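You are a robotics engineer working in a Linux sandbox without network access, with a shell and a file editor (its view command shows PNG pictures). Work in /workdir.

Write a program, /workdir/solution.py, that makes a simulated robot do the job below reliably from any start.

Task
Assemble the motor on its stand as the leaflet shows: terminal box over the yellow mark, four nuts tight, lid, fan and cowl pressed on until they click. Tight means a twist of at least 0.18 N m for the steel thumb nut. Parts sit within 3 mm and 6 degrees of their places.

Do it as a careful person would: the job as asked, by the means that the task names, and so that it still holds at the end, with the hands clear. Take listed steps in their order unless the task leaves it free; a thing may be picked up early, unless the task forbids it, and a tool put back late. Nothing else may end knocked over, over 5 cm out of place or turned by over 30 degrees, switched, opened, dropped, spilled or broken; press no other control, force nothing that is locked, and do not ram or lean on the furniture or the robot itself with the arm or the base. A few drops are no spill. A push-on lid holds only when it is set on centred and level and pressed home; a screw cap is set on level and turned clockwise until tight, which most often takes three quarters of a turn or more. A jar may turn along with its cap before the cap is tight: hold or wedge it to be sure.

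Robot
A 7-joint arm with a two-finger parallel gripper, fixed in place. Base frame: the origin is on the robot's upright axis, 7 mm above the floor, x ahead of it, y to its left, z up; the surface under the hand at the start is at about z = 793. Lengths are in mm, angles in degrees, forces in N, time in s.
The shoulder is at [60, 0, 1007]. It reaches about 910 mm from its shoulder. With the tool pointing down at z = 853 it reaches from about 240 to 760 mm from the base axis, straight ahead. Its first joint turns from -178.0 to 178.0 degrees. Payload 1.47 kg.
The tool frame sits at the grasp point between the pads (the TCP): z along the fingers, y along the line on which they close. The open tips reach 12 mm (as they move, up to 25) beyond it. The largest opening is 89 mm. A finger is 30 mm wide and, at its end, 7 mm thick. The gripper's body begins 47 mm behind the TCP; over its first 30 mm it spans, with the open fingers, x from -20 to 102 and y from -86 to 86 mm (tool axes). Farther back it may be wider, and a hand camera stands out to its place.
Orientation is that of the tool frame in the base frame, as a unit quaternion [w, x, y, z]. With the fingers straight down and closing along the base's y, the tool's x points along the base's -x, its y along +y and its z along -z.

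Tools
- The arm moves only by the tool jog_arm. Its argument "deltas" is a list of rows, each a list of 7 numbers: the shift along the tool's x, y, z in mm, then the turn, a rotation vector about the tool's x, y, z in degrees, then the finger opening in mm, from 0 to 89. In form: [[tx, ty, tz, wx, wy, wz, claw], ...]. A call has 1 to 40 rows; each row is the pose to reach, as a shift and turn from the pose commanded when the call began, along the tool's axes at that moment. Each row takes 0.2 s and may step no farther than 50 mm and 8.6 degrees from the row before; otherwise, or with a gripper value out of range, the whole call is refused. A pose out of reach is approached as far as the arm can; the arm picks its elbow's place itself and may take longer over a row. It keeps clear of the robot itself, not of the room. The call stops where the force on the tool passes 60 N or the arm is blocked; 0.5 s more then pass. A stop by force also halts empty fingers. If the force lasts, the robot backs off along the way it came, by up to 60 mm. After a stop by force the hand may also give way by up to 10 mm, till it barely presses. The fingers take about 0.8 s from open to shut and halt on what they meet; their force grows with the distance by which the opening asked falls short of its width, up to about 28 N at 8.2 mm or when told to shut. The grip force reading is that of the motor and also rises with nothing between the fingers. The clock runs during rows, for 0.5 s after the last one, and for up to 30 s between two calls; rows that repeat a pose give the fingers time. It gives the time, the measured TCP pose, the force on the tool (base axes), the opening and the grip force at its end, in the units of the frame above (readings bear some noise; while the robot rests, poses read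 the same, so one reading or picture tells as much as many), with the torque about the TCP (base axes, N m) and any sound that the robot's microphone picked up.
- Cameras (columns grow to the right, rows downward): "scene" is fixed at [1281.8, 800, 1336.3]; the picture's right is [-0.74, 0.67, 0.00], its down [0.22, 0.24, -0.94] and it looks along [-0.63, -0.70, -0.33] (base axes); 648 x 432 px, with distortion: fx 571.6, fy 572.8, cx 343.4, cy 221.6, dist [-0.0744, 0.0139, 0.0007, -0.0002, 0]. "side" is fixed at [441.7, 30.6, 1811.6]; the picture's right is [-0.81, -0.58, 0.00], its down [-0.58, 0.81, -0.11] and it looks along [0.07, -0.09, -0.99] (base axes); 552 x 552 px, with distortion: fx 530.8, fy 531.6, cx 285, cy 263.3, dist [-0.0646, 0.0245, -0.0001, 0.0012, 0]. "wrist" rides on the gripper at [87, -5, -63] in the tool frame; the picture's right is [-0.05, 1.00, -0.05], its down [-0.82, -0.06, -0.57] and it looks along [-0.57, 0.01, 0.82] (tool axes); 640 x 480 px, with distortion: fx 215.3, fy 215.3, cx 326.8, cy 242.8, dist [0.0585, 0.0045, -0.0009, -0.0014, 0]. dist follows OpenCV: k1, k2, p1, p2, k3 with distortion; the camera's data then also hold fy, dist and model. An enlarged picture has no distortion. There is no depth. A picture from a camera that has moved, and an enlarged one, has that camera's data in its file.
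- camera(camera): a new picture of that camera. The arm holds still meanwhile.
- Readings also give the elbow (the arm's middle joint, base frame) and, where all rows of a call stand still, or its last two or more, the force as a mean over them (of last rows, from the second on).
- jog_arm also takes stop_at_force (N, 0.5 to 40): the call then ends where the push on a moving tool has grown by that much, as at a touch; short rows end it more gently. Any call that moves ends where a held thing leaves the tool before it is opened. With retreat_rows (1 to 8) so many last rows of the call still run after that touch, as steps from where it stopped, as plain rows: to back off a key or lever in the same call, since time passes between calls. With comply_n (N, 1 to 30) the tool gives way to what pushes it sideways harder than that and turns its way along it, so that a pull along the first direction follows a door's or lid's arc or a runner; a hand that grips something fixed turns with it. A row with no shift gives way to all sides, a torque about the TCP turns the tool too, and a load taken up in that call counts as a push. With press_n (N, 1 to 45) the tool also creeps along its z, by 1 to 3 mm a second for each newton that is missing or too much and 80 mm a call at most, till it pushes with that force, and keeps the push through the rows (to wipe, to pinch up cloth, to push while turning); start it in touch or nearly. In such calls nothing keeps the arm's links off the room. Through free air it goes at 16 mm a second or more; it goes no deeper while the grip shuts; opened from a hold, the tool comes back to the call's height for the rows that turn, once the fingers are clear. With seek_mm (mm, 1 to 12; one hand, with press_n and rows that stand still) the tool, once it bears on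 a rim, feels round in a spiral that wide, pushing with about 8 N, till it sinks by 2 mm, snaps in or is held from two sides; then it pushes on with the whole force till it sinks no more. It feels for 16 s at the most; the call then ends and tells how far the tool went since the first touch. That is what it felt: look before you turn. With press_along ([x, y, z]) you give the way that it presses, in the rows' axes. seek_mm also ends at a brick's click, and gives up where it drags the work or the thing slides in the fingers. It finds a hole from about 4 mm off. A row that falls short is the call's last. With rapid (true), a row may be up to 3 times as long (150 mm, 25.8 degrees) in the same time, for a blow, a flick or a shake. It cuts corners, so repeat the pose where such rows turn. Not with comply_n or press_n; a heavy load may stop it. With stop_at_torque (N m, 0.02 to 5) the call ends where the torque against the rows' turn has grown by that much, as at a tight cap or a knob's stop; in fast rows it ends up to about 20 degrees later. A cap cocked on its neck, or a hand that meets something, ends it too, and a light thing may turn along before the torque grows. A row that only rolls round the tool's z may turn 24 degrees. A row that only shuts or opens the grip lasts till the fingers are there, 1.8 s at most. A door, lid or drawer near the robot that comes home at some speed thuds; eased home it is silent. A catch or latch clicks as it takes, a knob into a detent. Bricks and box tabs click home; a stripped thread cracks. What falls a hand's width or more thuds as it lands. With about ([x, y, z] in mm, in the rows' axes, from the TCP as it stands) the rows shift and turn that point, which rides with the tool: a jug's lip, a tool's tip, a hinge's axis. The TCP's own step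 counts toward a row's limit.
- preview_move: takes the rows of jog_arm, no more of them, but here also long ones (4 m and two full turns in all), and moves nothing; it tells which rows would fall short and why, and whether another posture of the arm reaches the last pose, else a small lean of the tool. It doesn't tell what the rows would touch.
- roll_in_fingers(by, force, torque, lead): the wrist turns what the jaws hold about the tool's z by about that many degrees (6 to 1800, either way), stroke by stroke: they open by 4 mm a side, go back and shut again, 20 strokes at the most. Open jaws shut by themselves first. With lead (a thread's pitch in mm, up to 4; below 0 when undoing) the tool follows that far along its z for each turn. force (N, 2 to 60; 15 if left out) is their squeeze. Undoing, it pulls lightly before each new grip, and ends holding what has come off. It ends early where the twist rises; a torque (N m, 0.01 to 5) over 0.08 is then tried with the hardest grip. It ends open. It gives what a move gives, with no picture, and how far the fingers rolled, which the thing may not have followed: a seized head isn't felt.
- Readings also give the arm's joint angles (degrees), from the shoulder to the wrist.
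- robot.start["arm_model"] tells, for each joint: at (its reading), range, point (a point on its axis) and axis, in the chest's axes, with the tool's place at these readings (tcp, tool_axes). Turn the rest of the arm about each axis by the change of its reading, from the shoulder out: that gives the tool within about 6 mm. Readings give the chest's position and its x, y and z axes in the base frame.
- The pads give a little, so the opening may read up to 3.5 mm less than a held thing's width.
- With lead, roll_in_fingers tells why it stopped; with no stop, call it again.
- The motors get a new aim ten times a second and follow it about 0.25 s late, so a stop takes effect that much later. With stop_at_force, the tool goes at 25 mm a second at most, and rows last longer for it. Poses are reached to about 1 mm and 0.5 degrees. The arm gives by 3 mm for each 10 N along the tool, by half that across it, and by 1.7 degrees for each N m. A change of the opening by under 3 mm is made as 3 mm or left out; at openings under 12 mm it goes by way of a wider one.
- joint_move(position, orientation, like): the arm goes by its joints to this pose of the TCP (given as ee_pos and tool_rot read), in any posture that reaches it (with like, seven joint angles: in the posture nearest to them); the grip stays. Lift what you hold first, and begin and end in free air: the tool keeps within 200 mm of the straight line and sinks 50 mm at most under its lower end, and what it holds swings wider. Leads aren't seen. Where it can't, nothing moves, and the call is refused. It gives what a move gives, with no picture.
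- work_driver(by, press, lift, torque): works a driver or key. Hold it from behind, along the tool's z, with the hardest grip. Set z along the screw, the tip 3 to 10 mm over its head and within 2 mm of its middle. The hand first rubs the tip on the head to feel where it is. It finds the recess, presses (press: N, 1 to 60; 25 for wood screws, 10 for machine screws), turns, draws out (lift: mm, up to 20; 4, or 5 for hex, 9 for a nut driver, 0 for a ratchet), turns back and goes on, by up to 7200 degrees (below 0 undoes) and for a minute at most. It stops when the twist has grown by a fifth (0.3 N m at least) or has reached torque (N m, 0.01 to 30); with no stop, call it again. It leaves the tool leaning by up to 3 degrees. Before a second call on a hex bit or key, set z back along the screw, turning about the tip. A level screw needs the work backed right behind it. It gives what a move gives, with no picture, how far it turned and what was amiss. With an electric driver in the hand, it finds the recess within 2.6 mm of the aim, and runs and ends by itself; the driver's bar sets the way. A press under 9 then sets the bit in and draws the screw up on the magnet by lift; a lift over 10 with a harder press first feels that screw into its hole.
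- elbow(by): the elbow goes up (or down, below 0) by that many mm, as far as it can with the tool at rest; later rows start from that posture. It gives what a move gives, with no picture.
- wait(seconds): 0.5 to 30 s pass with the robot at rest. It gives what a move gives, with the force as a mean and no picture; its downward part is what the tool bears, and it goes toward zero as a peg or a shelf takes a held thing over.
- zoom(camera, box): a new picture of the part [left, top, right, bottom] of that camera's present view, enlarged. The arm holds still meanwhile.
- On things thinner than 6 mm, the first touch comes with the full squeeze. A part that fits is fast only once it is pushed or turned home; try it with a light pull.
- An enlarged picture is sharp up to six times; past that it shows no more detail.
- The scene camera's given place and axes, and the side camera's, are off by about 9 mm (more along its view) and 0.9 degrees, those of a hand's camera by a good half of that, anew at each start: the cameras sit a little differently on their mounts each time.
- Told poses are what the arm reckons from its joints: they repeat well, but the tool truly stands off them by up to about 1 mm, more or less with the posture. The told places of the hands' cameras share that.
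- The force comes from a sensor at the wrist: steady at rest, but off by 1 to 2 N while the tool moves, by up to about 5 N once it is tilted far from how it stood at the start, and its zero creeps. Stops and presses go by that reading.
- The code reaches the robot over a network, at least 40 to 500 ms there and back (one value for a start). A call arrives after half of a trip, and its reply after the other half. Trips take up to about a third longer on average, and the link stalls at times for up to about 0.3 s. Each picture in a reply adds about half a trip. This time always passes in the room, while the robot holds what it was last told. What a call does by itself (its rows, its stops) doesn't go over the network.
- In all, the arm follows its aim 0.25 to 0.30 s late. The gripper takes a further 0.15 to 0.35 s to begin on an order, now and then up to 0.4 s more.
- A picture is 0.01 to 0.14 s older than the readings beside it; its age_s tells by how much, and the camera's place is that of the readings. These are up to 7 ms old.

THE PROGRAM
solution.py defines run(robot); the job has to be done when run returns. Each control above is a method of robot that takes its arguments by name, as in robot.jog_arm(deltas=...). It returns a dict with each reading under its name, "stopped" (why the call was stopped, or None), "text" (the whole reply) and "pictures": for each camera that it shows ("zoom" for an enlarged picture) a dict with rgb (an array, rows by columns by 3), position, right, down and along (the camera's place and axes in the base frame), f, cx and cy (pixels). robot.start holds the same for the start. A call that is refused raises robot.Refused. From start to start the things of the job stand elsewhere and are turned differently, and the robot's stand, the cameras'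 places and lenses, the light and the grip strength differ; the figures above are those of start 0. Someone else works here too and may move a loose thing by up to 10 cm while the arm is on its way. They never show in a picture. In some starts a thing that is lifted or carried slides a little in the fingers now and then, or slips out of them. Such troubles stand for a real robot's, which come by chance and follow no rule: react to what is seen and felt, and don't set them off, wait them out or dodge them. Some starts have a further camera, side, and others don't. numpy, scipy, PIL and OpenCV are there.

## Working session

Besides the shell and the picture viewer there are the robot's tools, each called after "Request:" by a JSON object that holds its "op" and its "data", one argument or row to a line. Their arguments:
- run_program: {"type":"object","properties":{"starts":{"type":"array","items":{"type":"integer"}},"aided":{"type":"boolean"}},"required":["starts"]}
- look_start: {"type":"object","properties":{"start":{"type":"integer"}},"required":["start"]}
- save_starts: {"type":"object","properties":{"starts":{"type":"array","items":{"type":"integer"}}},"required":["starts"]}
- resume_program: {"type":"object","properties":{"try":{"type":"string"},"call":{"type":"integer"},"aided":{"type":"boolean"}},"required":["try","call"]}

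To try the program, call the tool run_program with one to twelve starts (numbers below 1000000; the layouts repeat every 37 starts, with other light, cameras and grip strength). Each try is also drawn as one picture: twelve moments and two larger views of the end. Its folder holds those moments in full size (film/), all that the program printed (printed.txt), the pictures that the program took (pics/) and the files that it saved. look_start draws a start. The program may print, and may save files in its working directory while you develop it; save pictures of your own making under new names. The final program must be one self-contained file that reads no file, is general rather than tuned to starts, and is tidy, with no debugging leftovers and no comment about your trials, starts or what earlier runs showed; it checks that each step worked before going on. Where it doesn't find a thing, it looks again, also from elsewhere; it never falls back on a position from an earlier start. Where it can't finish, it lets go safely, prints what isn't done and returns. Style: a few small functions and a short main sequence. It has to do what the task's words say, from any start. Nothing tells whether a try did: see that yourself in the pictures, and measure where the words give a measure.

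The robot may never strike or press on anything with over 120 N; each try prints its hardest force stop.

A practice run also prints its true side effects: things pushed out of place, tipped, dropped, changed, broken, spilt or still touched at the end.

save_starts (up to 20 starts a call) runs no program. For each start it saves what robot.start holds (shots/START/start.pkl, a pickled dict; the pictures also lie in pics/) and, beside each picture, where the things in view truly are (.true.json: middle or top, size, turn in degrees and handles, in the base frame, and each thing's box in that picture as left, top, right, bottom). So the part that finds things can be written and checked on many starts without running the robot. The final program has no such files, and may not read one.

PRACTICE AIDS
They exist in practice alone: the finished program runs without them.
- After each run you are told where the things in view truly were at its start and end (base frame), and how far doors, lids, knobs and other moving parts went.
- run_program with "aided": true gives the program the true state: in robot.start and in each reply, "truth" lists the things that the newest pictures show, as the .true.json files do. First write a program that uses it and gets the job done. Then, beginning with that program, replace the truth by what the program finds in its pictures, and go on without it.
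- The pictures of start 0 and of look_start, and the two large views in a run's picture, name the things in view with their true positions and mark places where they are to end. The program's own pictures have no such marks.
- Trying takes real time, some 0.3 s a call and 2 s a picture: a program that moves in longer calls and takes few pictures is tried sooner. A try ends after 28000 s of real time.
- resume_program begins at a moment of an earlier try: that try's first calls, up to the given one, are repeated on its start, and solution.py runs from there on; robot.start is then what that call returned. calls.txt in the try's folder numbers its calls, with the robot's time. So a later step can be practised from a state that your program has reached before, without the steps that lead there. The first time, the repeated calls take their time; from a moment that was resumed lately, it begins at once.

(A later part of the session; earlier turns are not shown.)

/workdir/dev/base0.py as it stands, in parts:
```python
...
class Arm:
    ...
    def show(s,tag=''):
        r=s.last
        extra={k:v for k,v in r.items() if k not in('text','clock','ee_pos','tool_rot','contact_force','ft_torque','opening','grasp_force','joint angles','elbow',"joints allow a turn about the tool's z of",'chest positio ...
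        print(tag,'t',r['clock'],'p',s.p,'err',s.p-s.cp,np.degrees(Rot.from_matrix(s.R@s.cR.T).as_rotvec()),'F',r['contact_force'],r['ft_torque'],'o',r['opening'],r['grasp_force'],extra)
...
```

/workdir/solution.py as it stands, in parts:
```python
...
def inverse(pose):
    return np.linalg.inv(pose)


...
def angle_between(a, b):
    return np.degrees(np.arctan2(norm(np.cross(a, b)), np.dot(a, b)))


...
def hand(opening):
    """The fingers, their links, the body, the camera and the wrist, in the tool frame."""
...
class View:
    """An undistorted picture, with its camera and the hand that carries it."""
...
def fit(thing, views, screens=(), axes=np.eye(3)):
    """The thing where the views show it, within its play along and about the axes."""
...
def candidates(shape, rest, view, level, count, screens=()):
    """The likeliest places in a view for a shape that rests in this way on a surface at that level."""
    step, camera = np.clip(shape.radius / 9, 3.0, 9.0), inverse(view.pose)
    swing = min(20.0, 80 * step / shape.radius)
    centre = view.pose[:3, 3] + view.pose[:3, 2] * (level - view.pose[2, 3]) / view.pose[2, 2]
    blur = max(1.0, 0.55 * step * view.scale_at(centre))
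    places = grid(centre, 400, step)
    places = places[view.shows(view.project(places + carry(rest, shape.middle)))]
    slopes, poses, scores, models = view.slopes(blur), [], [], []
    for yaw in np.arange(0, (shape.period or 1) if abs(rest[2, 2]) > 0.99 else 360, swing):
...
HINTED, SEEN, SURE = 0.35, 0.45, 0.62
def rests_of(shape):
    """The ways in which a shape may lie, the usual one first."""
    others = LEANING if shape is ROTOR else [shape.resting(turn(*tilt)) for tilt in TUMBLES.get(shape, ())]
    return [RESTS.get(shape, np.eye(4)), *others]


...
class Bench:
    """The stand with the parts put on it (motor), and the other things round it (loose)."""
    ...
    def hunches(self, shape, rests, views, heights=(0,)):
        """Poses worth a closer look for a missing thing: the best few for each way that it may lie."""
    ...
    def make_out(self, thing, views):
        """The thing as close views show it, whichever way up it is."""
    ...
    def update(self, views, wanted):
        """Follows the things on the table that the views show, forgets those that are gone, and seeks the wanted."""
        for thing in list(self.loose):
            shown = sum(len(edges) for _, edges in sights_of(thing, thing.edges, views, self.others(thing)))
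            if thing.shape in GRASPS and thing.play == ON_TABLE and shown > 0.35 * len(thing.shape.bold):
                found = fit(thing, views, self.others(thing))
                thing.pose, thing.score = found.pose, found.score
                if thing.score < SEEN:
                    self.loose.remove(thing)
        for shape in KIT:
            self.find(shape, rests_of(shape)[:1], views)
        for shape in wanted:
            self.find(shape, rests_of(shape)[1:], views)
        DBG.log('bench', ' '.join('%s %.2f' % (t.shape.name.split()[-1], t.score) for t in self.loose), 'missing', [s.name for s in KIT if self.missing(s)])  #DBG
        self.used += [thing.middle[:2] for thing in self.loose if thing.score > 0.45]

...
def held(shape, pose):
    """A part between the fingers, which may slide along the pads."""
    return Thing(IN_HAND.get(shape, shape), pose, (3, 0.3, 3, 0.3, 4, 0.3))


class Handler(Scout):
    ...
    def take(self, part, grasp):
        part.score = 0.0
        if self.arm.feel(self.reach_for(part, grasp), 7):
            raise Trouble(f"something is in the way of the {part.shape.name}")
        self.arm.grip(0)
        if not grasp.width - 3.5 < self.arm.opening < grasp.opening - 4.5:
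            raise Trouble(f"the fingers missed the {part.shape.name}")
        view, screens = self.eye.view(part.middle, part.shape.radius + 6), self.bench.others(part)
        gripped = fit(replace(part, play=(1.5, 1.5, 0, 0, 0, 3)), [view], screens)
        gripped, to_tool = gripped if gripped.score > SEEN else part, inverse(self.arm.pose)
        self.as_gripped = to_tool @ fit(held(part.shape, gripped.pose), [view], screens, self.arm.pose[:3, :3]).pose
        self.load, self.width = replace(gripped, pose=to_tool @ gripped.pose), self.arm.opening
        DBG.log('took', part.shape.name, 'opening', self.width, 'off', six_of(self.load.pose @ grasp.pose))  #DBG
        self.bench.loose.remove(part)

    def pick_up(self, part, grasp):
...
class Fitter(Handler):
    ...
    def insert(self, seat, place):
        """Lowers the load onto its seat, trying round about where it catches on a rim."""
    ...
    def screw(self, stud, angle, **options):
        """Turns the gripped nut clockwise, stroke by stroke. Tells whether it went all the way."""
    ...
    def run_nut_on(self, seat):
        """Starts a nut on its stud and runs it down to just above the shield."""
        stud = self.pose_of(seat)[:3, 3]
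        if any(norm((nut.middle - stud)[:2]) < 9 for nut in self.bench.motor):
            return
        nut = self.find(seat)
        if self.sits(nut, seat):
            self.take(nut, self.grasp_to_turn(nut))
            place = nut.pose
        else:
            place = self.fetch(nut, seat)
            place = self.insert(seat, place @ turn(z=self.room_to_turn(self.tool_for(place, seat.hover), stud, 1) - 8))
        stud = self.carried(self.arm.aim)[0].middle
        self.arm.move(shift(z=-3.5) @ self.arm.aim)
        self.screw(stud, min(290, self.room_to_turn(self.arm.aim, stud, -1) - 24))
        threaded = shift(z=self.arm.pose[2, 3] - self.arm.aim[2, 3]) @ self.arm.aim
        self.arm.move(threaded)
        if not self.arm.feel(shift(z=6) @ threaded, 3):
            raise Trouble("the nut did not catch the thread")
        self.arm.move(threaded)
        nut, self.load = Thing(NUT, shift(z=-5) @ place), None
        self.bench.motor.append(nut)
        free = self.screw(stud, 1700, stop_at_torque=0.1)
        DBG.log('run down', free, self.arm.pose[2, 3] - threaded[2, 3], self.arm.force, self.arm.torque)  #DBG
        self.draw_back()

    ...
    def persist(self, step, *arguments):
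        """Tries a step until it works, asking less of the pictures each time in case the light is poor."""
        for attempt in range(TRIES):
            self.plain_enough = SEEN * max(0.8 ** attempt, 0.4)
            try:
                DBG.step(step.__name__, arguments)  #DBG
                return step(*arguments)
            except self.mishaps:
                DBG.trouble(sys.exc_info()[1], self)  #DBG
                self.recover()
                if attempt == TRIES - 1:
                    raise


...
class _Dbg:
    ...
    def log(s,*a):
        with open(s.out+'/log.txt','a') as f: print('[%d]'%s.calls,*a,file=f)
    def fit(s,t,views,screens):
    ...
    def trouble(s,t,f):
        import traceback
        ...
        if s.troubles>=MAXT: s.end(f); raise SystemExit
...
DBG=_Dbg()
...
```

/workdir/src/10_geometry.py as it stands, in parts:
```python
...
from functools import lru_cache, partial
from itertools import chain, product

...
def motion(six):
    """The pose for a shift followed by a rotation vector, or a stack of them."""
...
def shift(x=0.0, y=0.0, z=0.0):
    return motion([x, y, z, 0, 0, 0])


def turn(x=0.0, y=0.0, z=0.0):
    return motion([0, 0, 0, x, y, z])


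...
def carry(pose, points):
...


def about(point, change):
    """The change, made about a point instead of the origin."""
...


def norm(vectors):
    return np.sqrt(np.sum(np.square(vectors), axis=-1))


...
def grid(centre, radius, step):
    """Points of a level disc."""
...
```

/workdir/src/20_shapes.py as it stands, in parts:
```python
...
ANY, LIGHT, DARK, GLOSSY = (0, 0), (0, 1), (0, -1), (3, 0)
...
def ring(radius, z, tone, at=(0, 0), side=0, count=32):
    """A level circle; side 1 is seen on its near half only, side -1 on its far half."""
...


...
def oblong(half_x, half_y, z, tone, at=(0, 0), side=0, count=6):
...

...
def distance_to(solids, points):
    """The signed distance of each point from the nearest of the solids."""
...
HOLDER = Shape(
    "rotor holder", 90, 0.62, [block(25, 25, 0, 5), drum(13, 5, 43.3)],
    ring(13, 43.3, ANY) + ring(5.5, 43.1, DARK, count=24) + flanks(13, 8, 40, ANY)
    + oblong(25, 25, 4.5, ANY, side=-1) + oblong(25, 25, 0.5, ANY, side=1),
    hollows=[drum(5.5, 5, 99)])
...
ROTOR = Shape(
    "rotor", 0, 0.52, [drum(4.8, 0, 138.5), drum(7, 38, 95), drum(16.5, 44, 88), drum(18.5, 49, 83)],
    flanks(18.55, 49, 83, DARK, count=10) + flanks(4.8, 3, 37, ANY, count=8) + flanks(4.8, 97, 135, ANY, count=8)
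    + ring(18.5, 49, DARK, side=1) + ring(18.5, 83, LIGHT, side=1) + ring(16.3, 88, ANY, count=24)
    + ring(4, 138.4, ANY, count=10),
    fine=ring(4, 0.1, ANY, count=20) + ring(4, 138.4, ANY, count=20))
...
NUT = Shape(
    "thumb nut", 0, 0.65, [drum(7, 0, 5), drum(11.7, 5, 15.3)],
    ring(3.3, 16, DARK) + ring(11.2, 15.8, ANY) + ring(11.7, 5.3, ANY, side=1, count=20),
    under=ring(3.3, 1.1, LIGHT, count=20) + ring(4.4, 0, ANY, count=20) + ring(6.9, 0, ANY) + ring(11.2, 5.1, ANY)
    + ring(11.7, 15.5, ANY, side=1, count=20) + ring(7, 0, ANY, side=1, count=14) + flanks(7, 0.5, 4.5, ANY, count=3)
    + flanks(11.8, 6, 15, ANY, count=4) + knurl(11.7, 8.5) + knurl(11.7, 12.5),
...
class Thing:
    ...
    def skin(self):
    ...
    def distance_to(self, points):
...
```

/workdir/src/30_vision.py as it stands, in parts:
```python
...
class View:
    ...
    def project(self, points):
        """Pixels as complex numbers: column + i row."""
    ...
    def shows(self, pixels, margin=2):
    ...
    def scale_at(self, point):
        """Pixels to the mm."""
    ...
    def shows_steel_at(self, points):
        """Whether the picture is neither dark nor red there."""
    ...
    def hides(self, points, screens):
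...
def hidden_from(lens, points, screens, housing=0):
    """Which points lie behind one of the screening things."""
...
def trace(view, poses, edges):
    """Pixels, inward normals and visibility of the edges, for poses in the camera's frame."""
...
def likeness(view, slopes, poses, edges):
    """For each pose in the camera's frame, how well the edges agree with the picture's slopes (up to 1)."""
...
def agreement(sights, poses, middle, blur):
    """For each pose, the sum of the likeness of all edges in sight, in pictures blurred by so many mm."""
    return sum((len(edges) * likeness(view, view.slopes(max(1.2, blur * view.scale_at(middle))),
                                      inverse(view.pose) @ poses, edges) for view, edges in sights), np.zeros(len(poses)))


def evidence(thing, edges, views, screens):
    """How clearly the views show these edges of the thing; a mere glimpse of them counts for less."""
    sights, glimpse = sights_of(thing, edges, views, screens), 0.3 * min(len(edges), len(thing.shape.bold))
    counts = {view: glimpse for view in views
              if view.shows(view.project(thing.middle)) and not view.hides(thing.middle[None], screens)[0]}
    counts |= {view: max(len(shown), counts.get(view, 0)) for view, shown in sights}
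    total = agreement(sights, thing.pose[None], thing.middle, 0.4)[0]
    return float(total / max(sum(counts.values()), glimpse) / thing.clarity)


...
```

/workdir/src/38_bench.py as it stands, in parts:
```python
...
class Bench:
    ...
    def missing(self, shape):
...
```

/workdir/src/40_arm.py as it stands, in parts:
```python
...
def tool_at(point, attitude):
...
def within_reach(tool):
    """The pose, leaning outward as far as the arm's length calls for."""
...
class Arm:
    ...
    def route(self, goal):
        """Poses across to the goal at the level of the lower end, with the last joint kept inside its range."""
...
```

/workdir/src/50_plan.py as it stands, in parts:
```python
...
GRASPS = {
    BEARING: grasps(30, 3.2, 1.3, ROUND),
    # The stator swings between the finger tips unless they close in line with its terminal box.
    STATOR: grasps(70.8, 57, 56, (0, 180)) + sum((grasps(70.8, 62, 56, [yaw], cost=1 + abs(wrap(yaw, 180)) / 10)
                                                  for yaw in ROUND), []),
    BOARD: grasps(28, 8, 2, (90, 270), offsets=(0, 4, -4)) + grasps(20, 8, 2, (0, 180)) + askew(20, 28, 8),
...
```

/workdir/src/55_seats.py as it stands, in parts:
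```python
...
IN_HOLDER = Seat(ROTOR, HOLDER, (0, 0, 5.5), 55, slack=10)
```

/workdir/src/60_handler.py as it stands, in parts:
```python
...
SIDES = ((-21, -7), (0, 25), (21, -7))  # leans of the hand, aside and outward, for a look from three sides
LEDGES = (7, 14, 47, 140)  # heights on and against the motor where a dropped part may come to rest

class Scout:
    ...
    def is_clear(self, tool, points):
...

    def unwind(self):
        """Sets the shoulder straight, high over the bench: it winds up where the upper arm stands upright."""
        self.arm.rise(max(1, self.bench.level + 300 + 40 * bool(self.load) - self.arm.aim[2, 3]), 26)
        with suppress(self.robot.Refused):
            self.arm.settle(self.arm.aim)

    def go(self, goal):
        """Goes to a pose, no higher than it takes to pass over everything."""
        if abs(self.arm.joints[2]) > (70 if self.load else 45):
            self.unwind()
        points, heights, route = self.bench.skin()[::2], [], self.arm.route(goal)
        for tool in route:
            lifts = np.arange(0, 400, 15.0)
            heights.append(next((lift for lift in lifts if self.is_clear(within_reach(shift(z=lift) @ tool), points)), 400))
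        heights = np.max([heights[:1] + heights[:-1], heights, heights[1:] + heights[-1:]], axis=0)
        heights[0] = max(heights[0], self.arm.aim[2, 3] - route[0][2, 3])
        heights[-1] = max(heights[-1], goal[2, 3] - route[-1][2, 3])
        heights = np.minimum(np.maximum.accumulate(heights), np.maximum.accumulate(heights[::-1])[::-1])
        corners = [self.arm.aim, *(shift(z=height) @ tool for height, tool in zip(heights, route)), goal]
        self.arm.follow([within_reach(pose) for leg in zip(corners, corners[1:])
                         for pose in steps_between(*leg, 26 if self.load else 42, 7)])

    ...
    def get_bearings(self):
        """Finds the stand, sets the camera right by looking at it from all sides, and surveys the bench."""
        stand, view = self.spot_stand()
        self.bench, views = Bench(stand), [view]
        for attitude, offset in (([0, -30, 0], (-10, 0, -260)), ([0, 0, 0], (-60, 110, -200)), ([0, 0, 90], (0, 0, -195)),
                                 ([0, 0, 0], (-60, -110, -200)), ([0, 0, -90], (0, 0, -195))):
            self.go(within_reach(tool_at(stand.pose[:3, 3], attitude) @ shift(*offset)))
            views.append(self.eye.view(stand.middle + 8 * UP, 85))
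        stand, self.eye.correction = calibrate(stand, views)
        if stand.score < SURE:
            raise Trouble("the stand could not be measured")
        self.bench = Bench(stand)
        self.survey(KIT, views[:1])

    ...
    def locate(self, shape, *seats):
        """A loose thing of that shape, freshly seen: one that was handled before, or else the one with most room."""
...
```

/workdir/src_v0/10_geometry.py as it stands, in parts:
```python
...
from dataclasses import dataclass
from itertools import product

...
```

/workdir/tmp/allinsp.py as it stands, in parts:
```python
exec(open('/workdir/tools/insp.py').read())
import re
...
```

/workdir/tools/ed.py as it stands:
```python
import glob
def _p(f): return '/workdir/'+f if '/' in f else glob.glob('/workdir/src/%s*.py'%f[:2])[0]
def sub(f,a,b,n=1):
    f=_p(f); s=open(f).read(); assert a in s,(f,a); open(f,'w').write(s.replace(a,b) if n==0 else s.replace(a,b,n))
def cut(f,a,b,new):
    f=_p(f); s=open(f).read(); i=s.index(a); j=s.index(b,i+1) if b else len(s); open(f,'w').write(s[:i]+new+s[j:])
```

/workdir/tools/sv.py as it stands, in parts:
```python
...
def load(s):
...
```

```bash
cd /workdir && cp -r src src_v2 && cat > tmp/e.py <<'E'
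import sys; sys.path.insert(0,'/workdir/tools')
from ed import *
cut('60',"        gripped, to_tool = gripped if","        DBG.log('took'",'''        gripped, to_tool = gripped if gripped.score > SEEN else part, inverse(self.arm.pose)
        seen = fit(held(part.shape, gripped.pose), [view], screens, self.arm.pose[:3, :3])
        agrees = seen.score > SEEN and angle_between(seen.pose[:3, 2], gripped.pose[:3, 2]) < 3
        self.as_gripped = to_tool @ (seen if agrees else gripped).pose
        self.load, self.width = replace(gripped, pose=to_tool @ gripped.pose), self.arm.opening
''')
sub('70',"        free = self.screw(stud, 1700","        self.screw(stud, 1700")
sub('70',"DBG.log('run down', free, ","DBG.log('run down', ")
sub('70',"""            except self.mishaps:
                DBG.trouble(sys.exc_info()[1], self)  #DBG
""","""            except self.mishaps as trouble:
                DBG.trouble(sys.exc_info()[1], self)  #DBG
                print(f"Setback: {trouble}.")
""")
sub('38',"if thing.score > 0.45]","if thing.score > SEEN]")
E
python3 tmp/e.py
cat > tools/final.py <<'E'
import glob,ast,collections,sys
parts=[''.join(l for l in open(f) if '#DBG' not in l).strip('\n') for f in sorted(glob.glob('/workdir/src/*.py'))]
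s='\n\n\n'.join(parts)+'\n'
out=sys.argv[1] if len(sys.argv)>1 else '/workdir/solution.py'
open(out,'w').write(s)
t=ast.parse(s); compile(s,'x','exec')
assert 'DBG' not in s and 'sys.' not in s and 'open(' not in s
use=collections.Counter()
for n in ast.walk(t):
    if isinstance(n,ast.Name) and isinstance(n.ctx,ast.Load): use[n.id]+=1
    if isinstance(n,ast.Attribute) and isinstance(n.ctx,ast.Load): use[n.attr]+=1
for n in ast.walk(t):
    if isinstance(n,(ast.FunctionDef,ast.ClassDef)) and not use[n.name] and n.name not in('run','__init__'): print('unused',n.name)
    if isinstance(n,ast.Name) and isinstance(n.ctx,ast.Store) and not use[n.id] and n.id!='_': print('unused name',n.id,n.lineno)
    if isinstance(n,ast.Attribute) and isinstance(n.ctx,ast.Store) and not use[n.attr]: print('unused attr',n.attr,n.lineno)
    if isinstance(n,ast.alias) and not use[n.asname or n.name]: print('unused import',n.name)
    if isinstance(n,ast.FunctionDef):
        loads={m.id for m in ast.walk(n) if isinstance(m,ast.Name) and isinstance(m.ctx,ast.Load)}
        for m in ast.walk(n):
            nm=m.id if isinstance(m,ast.Name) and isinstance(m.ctx,ast.Store) else m.arg if isinstance(m,ast.arg) else None
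            if nm and nm not in loads and nm not in('_','self'): print('unused local',n.name,nm)
        if n.end_lineno-n.lineno>26: print('long',n.name,n.end_lineno-n.lineno)
for i,l in enumerate(s.split('\n')):
    if len(l)>120: print(i+1,len(l),l.strip()[:200])
print(s.count('\n'),'lines')
E
python3 tools/final.py tmp/final.py
```

```text
long candidates 34
unused import chain
237 121 under=ring(33, 79.8, ANY, side=1) + ring(33, 0, ANY) + ring(29.9, 0, ANY) + oblong(20, 16, 45.7, LIGHT, (0, -53), 1),
510 122 inverse(view.pose) @ poses, edges) for view, edges in sights), np.zeros(len(poses)))
531 122 scores = agreement(sights, pivot @ motion(tries * play) @ rest, thing.middle, 0.4 + 0.25 * share * play[:3].max())
579 124 nudges = motion(np.array(list(product(np.linspace(-0.8, 0.8, 5), repeat=3))) @ np.diag([step] * 5 + [swing])[[0, 1, 5]])
584 121 if not view.hides(middle[None], screens)[0] and (shape is not NUT or view.shows_steel_at(carry(pose, NUT.skin))):
718 122 if 300 < norm((spot - SHOULDER)[:2]) < 660 and cv2.pointPolygonTest(hull, spot[:2], True) > 10])
1147 124 heights.append(next((lift for lift in lifts if self.is_clear(within_reach(shift(z=lift) @ tool), points)), 400))
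1169 125 posts += [self.eye.post(nearer, height + 150, usual) for nearer in np.linspace(point, self.bench.motor[0].middle, 6)]
1194 122 for attitude, offset in (([0, -30, 0], (-10, 0, -260)), ([0, 0, 0], (-60, 110, -200)), ([0, 0, 90], (0, 0, -195)),
1359 123 for thing in sorted(self.bench.loose, key=lambda other: other.distance_to(part.skin).min() - 99 * (other is part)):
1425 121 seats = [IN_HOLDER] * (seat.shape is ROTOR and not self.bench.missing(HOLDER)) + [seat] * (seat is not IN_HOLDER)
1653 lines
```

```bash
cd /workdir && cp tmp/final.py tmp/final_old.py && cat > src/35_search.py <<'E'
# ---------------------------------------------------------------- searching a picture

def best_first(things):
    return sorted(things, key=lambda thing: -thing.score)


def edges_in_sight(thing, view):
    """The thing's edges, less those that it hides itself once it has tumbled."""
    if len(thing.edges) == len(thing.shape.bold):
        return thing.edges
    points = carry(view.pose, trace(view, inverse(view.pose) @ thing.pose, thing.edges)[3])
    return thing.edges[~hidden_from(view.pose[:3, 3], points, [thing])]


def scan(models, shifts, view, blur):
    """Tries each model with all the shifts. Gives the better poses, their scores and the edges that they show."""
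    camera, slopes, poses, scores, shown = inverse(view.pose), view.slopes(blur), [], [], []
    for model in models:
        edges = edges_in_sight(model, view)
        tries = np.tile(camera @ model.pose, (len(shifts), 1, 1))
        tries[:, :3, 3] += shifts @ camera[:3, :3].T
        tries = tries[np.argsort(-likeness(view, slopes, tries, edges[:28]))[:len(tries) // 50 + 10]]
        poses.extend(view.pose @ tries)
        scores.extend(likeness(view, slopes, tries, edges))
        shown += [edges] * len(tries)
    return np.reshape(poses, (-1, 4, 4)), scores, shown


def candidates(shape, rest, view, level, count, screens=()):
    """The likeliest places in a view for a shape that rests in this way on a surface at that level."""
    step = np.clip(shape.radius / 9, 3.0, 9.0)
    swing = min(20.0, 80 * step / shape.radius)
    centre = view.pose[:3, 3] + view.pose[:3, 2] * (level - view.pose[2, 3]) / view.pose[2, 2]
    blur, places = max(1.0, 0.55 * step * view.scale_at(centre)), grid(centre, 400, step)
    places = places[view.shows(view.project(places + carry(rest, shape.middle)))]
    yaws = np.arange(0, (shape.period or 1) if abs(rest[2, 2]) > 0.99 else 360, swing)
    models = [Thing(shape, shift(*centre) @ turn(z=yaw) @ rest) for yaw in yaws]
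    poses, scores, shown = scan(models, places - centre, view, blur)
    middles, left = poses[:, :3, :3] @ shape.middle + poses[:, :3, 3], np.argsort(scores)[::-1]
    nudges = motion([[x * step, y * step, 0, 0, 0, yaw * swing]
                     for x, y, yaw in product(np.linspace(-0.8, 0.8, 5), repeat=3)])
    slopes, found = view.slopes(max(0.8, blur / 2.5)), []
    while len(left) and len(found) < 3 * count:
        pose, middle = poses[left[0]], middles[left[0]]
        alike = norm(middles[left] - middle) < 2.5 * step
        colour_fits = shape is not NUT or view.shows_steel_at(carry(pose, NUT.skin))
        if colour_fits and not view.hides(middle[None], screens)[0]:
            tries = about(middle, nudges) @ pose
            scores = likeness(view, slopes, inverse(view.pose) @ tries, shown[left[0]])
            found.append(Thing(shape, tries[scores.argmax()], score=scores.max() / models[0].clarity))
            alike &= norm(poses[left, :3, :2] - pose[:3, :2]).max(axis=1) < 0.4
        left = left[~alike]
    return best_first(found)[:count]
E
cat > tmp/e.py <<'E'
import sys; sys.path.insert(0,'/workdir/tools')
from ed import *
sub('10',"import chain, product","import product")
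sub('20',"ring(29.9, 0, ANY) + oblong(20, 16, 45.7, LIGHT","ring(29.9, 0, ANY)\n    + oblong(20, 16, 45.7, LIGHT")
cut('30',"    return sum((len(edges) * likeness","\n\ndef evidence",'''    total = np.zeros(len(poses))
    for view, edges in sights:
        slopes = view.slopes(max(1.2, blur * view.scale_at(middle)))
        total += len(edges) * likeness(view, slopes, inverse(view.pose) @ poses, edges)
    return total
''')
sub('30',"        scores = agreement(sights, pivot @ motion(tries * play) @ rest, thing.middle, 0.4 + 0.25 * share * play[:3].max())",
"        blur = 0.4 + 0.25 * share * play[:3].max()\n        scores = agreement(sights, pivot @ motion(tries * play) @ rest, thing.middle, blur)")
sub('38',"< 660 and cv2.pointPolygonTest","< 660\n                          and cv2.pointPolygonTest")
cut('60',"        points, heights, route = self.bench","        heights = np.max([","""        points, route = self.bench.skin()[::2], self.arm.route(goal)
        heights = [self.lift_to_clear(tool, points) for tool in route]
""")
sub('60',"    def unwind(self):","""    def lift_to_clear(self, tool, points):
        lifts = np.arange(0, 400, 15.0)
        return next((lift for lift in lifts if self.is_clear(within_reach(shift(z=lift) @ tool), points)), 400)

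    def unwind(self):""")
sub('60',"height + 150, usual) for nearer in","height + 150, usual)\n                  for nearer in")
cut('60',"        for attitude, offset in (([0, -30","            self.go(within_reach(tool_at(stand","        for attitude, offset in ALL_ROUND:\n")
sub('60',"LEDGES = (7","""ALL_ROUND = (((0, -30, 0), (-10, 0, -260)), ((0, 0, 0), (-60, 110, -200)), ((0, 0, 90), (0, 0, -195)),
             ((0, 0, 0), (-60, -110, -200)), ((0, 0, -90), (0, 0, -195)))  # attitudes and offsets over the stand
LEDGES = (7""")
sub('60',"""        for thing in sorted(self.bench.loose, key=lambda other: other.distance_to(part.skin).min() - 99 * (other is part)):
            if thing.shape in GRASPS and thing.distance_to(part.skin).min() < 70:
""","""        gaps = {thing: thing.distance_to(part.skin).min() - 99 * (thing is part) for thing in self.bench.loose}
        for thing in sorted(gaps, key=gaps.get):
            if thing.shape in GRASPS and gaps[thing] < 70:
""")
sub('70',"""        seats = [IN_HOLDER] * (seat.shape is ROTOR and not self.bench.missing(HOLDER)) + [seat] * (seat is not IN_HOLDER)
        return self.locate(seat.shape, *map(self.pose_of, seats))
""","""        seats = [IN_HOLDER] if seat.shape is ROTOR and not self.bench.missing(HOLDER) else []
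        seats += [] if seat is IN_HOLDER else [seat]
        return self.locate(seat.shape, *map(self.pose_of, seats))
""")
E
python3 tmp/e.py && python3 tools/final.py tmp/final.py && cat tools/insp1.py | head -30; ls runs/049_start52/*.pkl | head -30
```

```text
1679 lines
exec(open('/workdir/tools/insp.py').read())
import multiprocessing as mp
cv2.setNumThreads(1)
def job(p):
    L=[]; DBG.log=lambda *a:L.append(' '.join(str(a[1]).split()[:6])); t,b,V=loadi(p); t0=time.time(); f=b.make_out(t,V)
    return '%s %s => %d:%.2f z%.1f | %s %.0fs'%(p,t.shape.name.split()[-1],angle_between(f.pose[:3,2],UP),f.score,f.skin[:,2].min()-b.level,' | '.join(L),time.time()-t0),draw(f,V,p.replace('/','_'))[-1]
if __name__=='__main__':
    F=[]
    for o,f in mp.Pool(2).imap(job,[a.replace('runs/','').replace('.pkl','') for a in sys.argv[1:]]): print(o,flush=True); F.append(cv2.imread(f))
    cv2.imwrite('/workdir/tmp/a.jpg',mont(F,6,260))
runs/049_start52/insp_c131.pkl
runs/049_start52/insp_c163.pkl
runs/049_start52/insp_c180.pkl
runs/049_start52/insp_c272.pkl
runs/049_start52/insp_c293.pkl
runs/049_start52/insp_c316.pkl
runs/049_start52/insp_c364.pkl
runs/049_start52/insp_c389.pkl
runs/049_start52/insp_c41.pkl
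runs/049_start52/insp_c440.pkl
runs/049_start52/insp_c491.pkl
runs/049_start52/insp_c542.pkl
runs/049_start52/insp_c64.pkl
runs/049_start52/insp_c745.pkl
runs/049_start52/insp_c779.pkl
runs/049_start52/insp_c86.pkl
runs/049_start52/insp_c96.pkl
runs/049_start52/st01_c33.pkl
runs/049_start52/st02_c33.pkl
runs/049_start52/st03_c56.pkl
runs/049_start52/st04_c86.pkl
runs/049_start52/st05_c123.pkl
runs/049_start52/st06_c155.pkl
runs/049_start52/st07_c308.pkl
runs/049_start52/st08_c356.pkl
runs/049_start52/st09_c381.pkl
runs/049_start52/st10_c432.pkl
runs/049_start52/st11_c483.pkl
runs/049_start52/st12_c534.pkl
runs/049_start52/st13_c588.pkl
```

```bash
cd /workdir && cat > tmp/q.py <<'E'
import sys,pickle,numpy as np
sys.path.insert(0,'tmp')
import final as N, final_old as O
def go(M,p):
    d=pickle.load(open(p,'rb')); SH={x.name:x for x in [*M.KIT,M.STAND]}
    T=lambda L:[M.Thing(SH[n],*r) for n,*r in L]
    b=M.Bench(T(d['motor'])[0]); b.motor,b.loose,b.used=T(d['motor']),T(d['loose']),d['used']
    V=[M.View(pic,c,M.Thing(M.hand(89),cp)) for pic,c,cp in d['views']]
    t=T(d['thing'])[0]
    h=b.hunches(t.shape,M.rests_of(t.shape),V)
    f=b.make_out(t,V)
    return f.shape.name,round(f.score,3),f.pose[:3,3].round(2).tolist(),len(h),round(float(sum(x.score for x in h)),3)
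for c in (41,64,96,163,389,745):
    p='runs/049_start52/insp_c%d.pkl'%c
    print(go(O,p)); print(go(N,p))
E
python3 tmp/q.py; python3 tools/final.py && python3 -m py_compile solution.py && tail -32 solution.py
```

```text
('ball bearing', 1.12, [518.04, 458.27, 806.74], 6, 5.27)
('ball bearing', 1.12, [518.04, 458.27, 806.74], 6, 5.27)
('stator', 1.058, [286.82, 539.39, 806.43], 12, 10.376)
('stator', 1.058, [286.82, 539.39, 806.43], 12, 10.376)
('terminal board', 1.128, [481.01, 74.16, 806.89], 12, 9.983)
('terminal board', 1.128, [481.01, 74.16, 806.89], 12, 9.983)
('rotor', 1.064, [332.96, 498.31, 825.91], 21, 13.352)
('rotor', 1.064, [332.96, 498.31, 825.91], 21, 13.352)
('thumb nut', 0.98, [256.89, 263.36, 807.05], 12, 9.482)
('thumb nut', 0.98, [256.89, 263.36, 807.05], 12, 9.482)
('cooling fan', 1.102, [275.55, 194.03, 807.38], 9, 9.956)
('cooling fan', 1.102, [275.55, 194.03, 807.38], 9, 9.956)
1679 lines
        for _ in range(3):
            if max(self.tighten(nut, WELL_TIGHT) for nut in nuts) <= 30:
                break

    def persist(self, step, *arguments):
        """Tries a step until it works, asking less of the pictures each time in case the light is poor."""
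        for attempt in range(TRIES):
            self.plain_enough = SEEN * max(0.8 ** attempt, 0.4)
            try:
                return step(*arguments)
            except self.mishaps as trouble:
                print(f"Setback: {trouble}.")
                self.recover()
                if attempt == TRIES - 1:
                    raise


def run(robot):
    fitter = Fitter(robot)
    steps = [("finding the parts", fitter.get_bearings), ("clearing the stand", fitter.clear_stand)]
    steps += [(seat.shape.name, fitter.install, seat) for seat in BODY]
    steps += [(seat.shape.name, fitter.run_nut_on, seat) for seat in NUT_SEATS]
    steps += [("tightening the nuts", fitter.tighten_nuts)]
    steps += [(seat.shape.name, fitter.install, seat) for seat in COVERS]
    for done, (_, *step) in enumerate(steps):
        try:
            fitter.persist(*step)
        except fitter.mishaps as trouble:
            print(f"Stopped because {trouble}. Not done:", ", ".join(name for name, *_ in steps[done:]))
            break
    with suppress(*fitter.mishaps):
        fitter.arm.rise(80)
```

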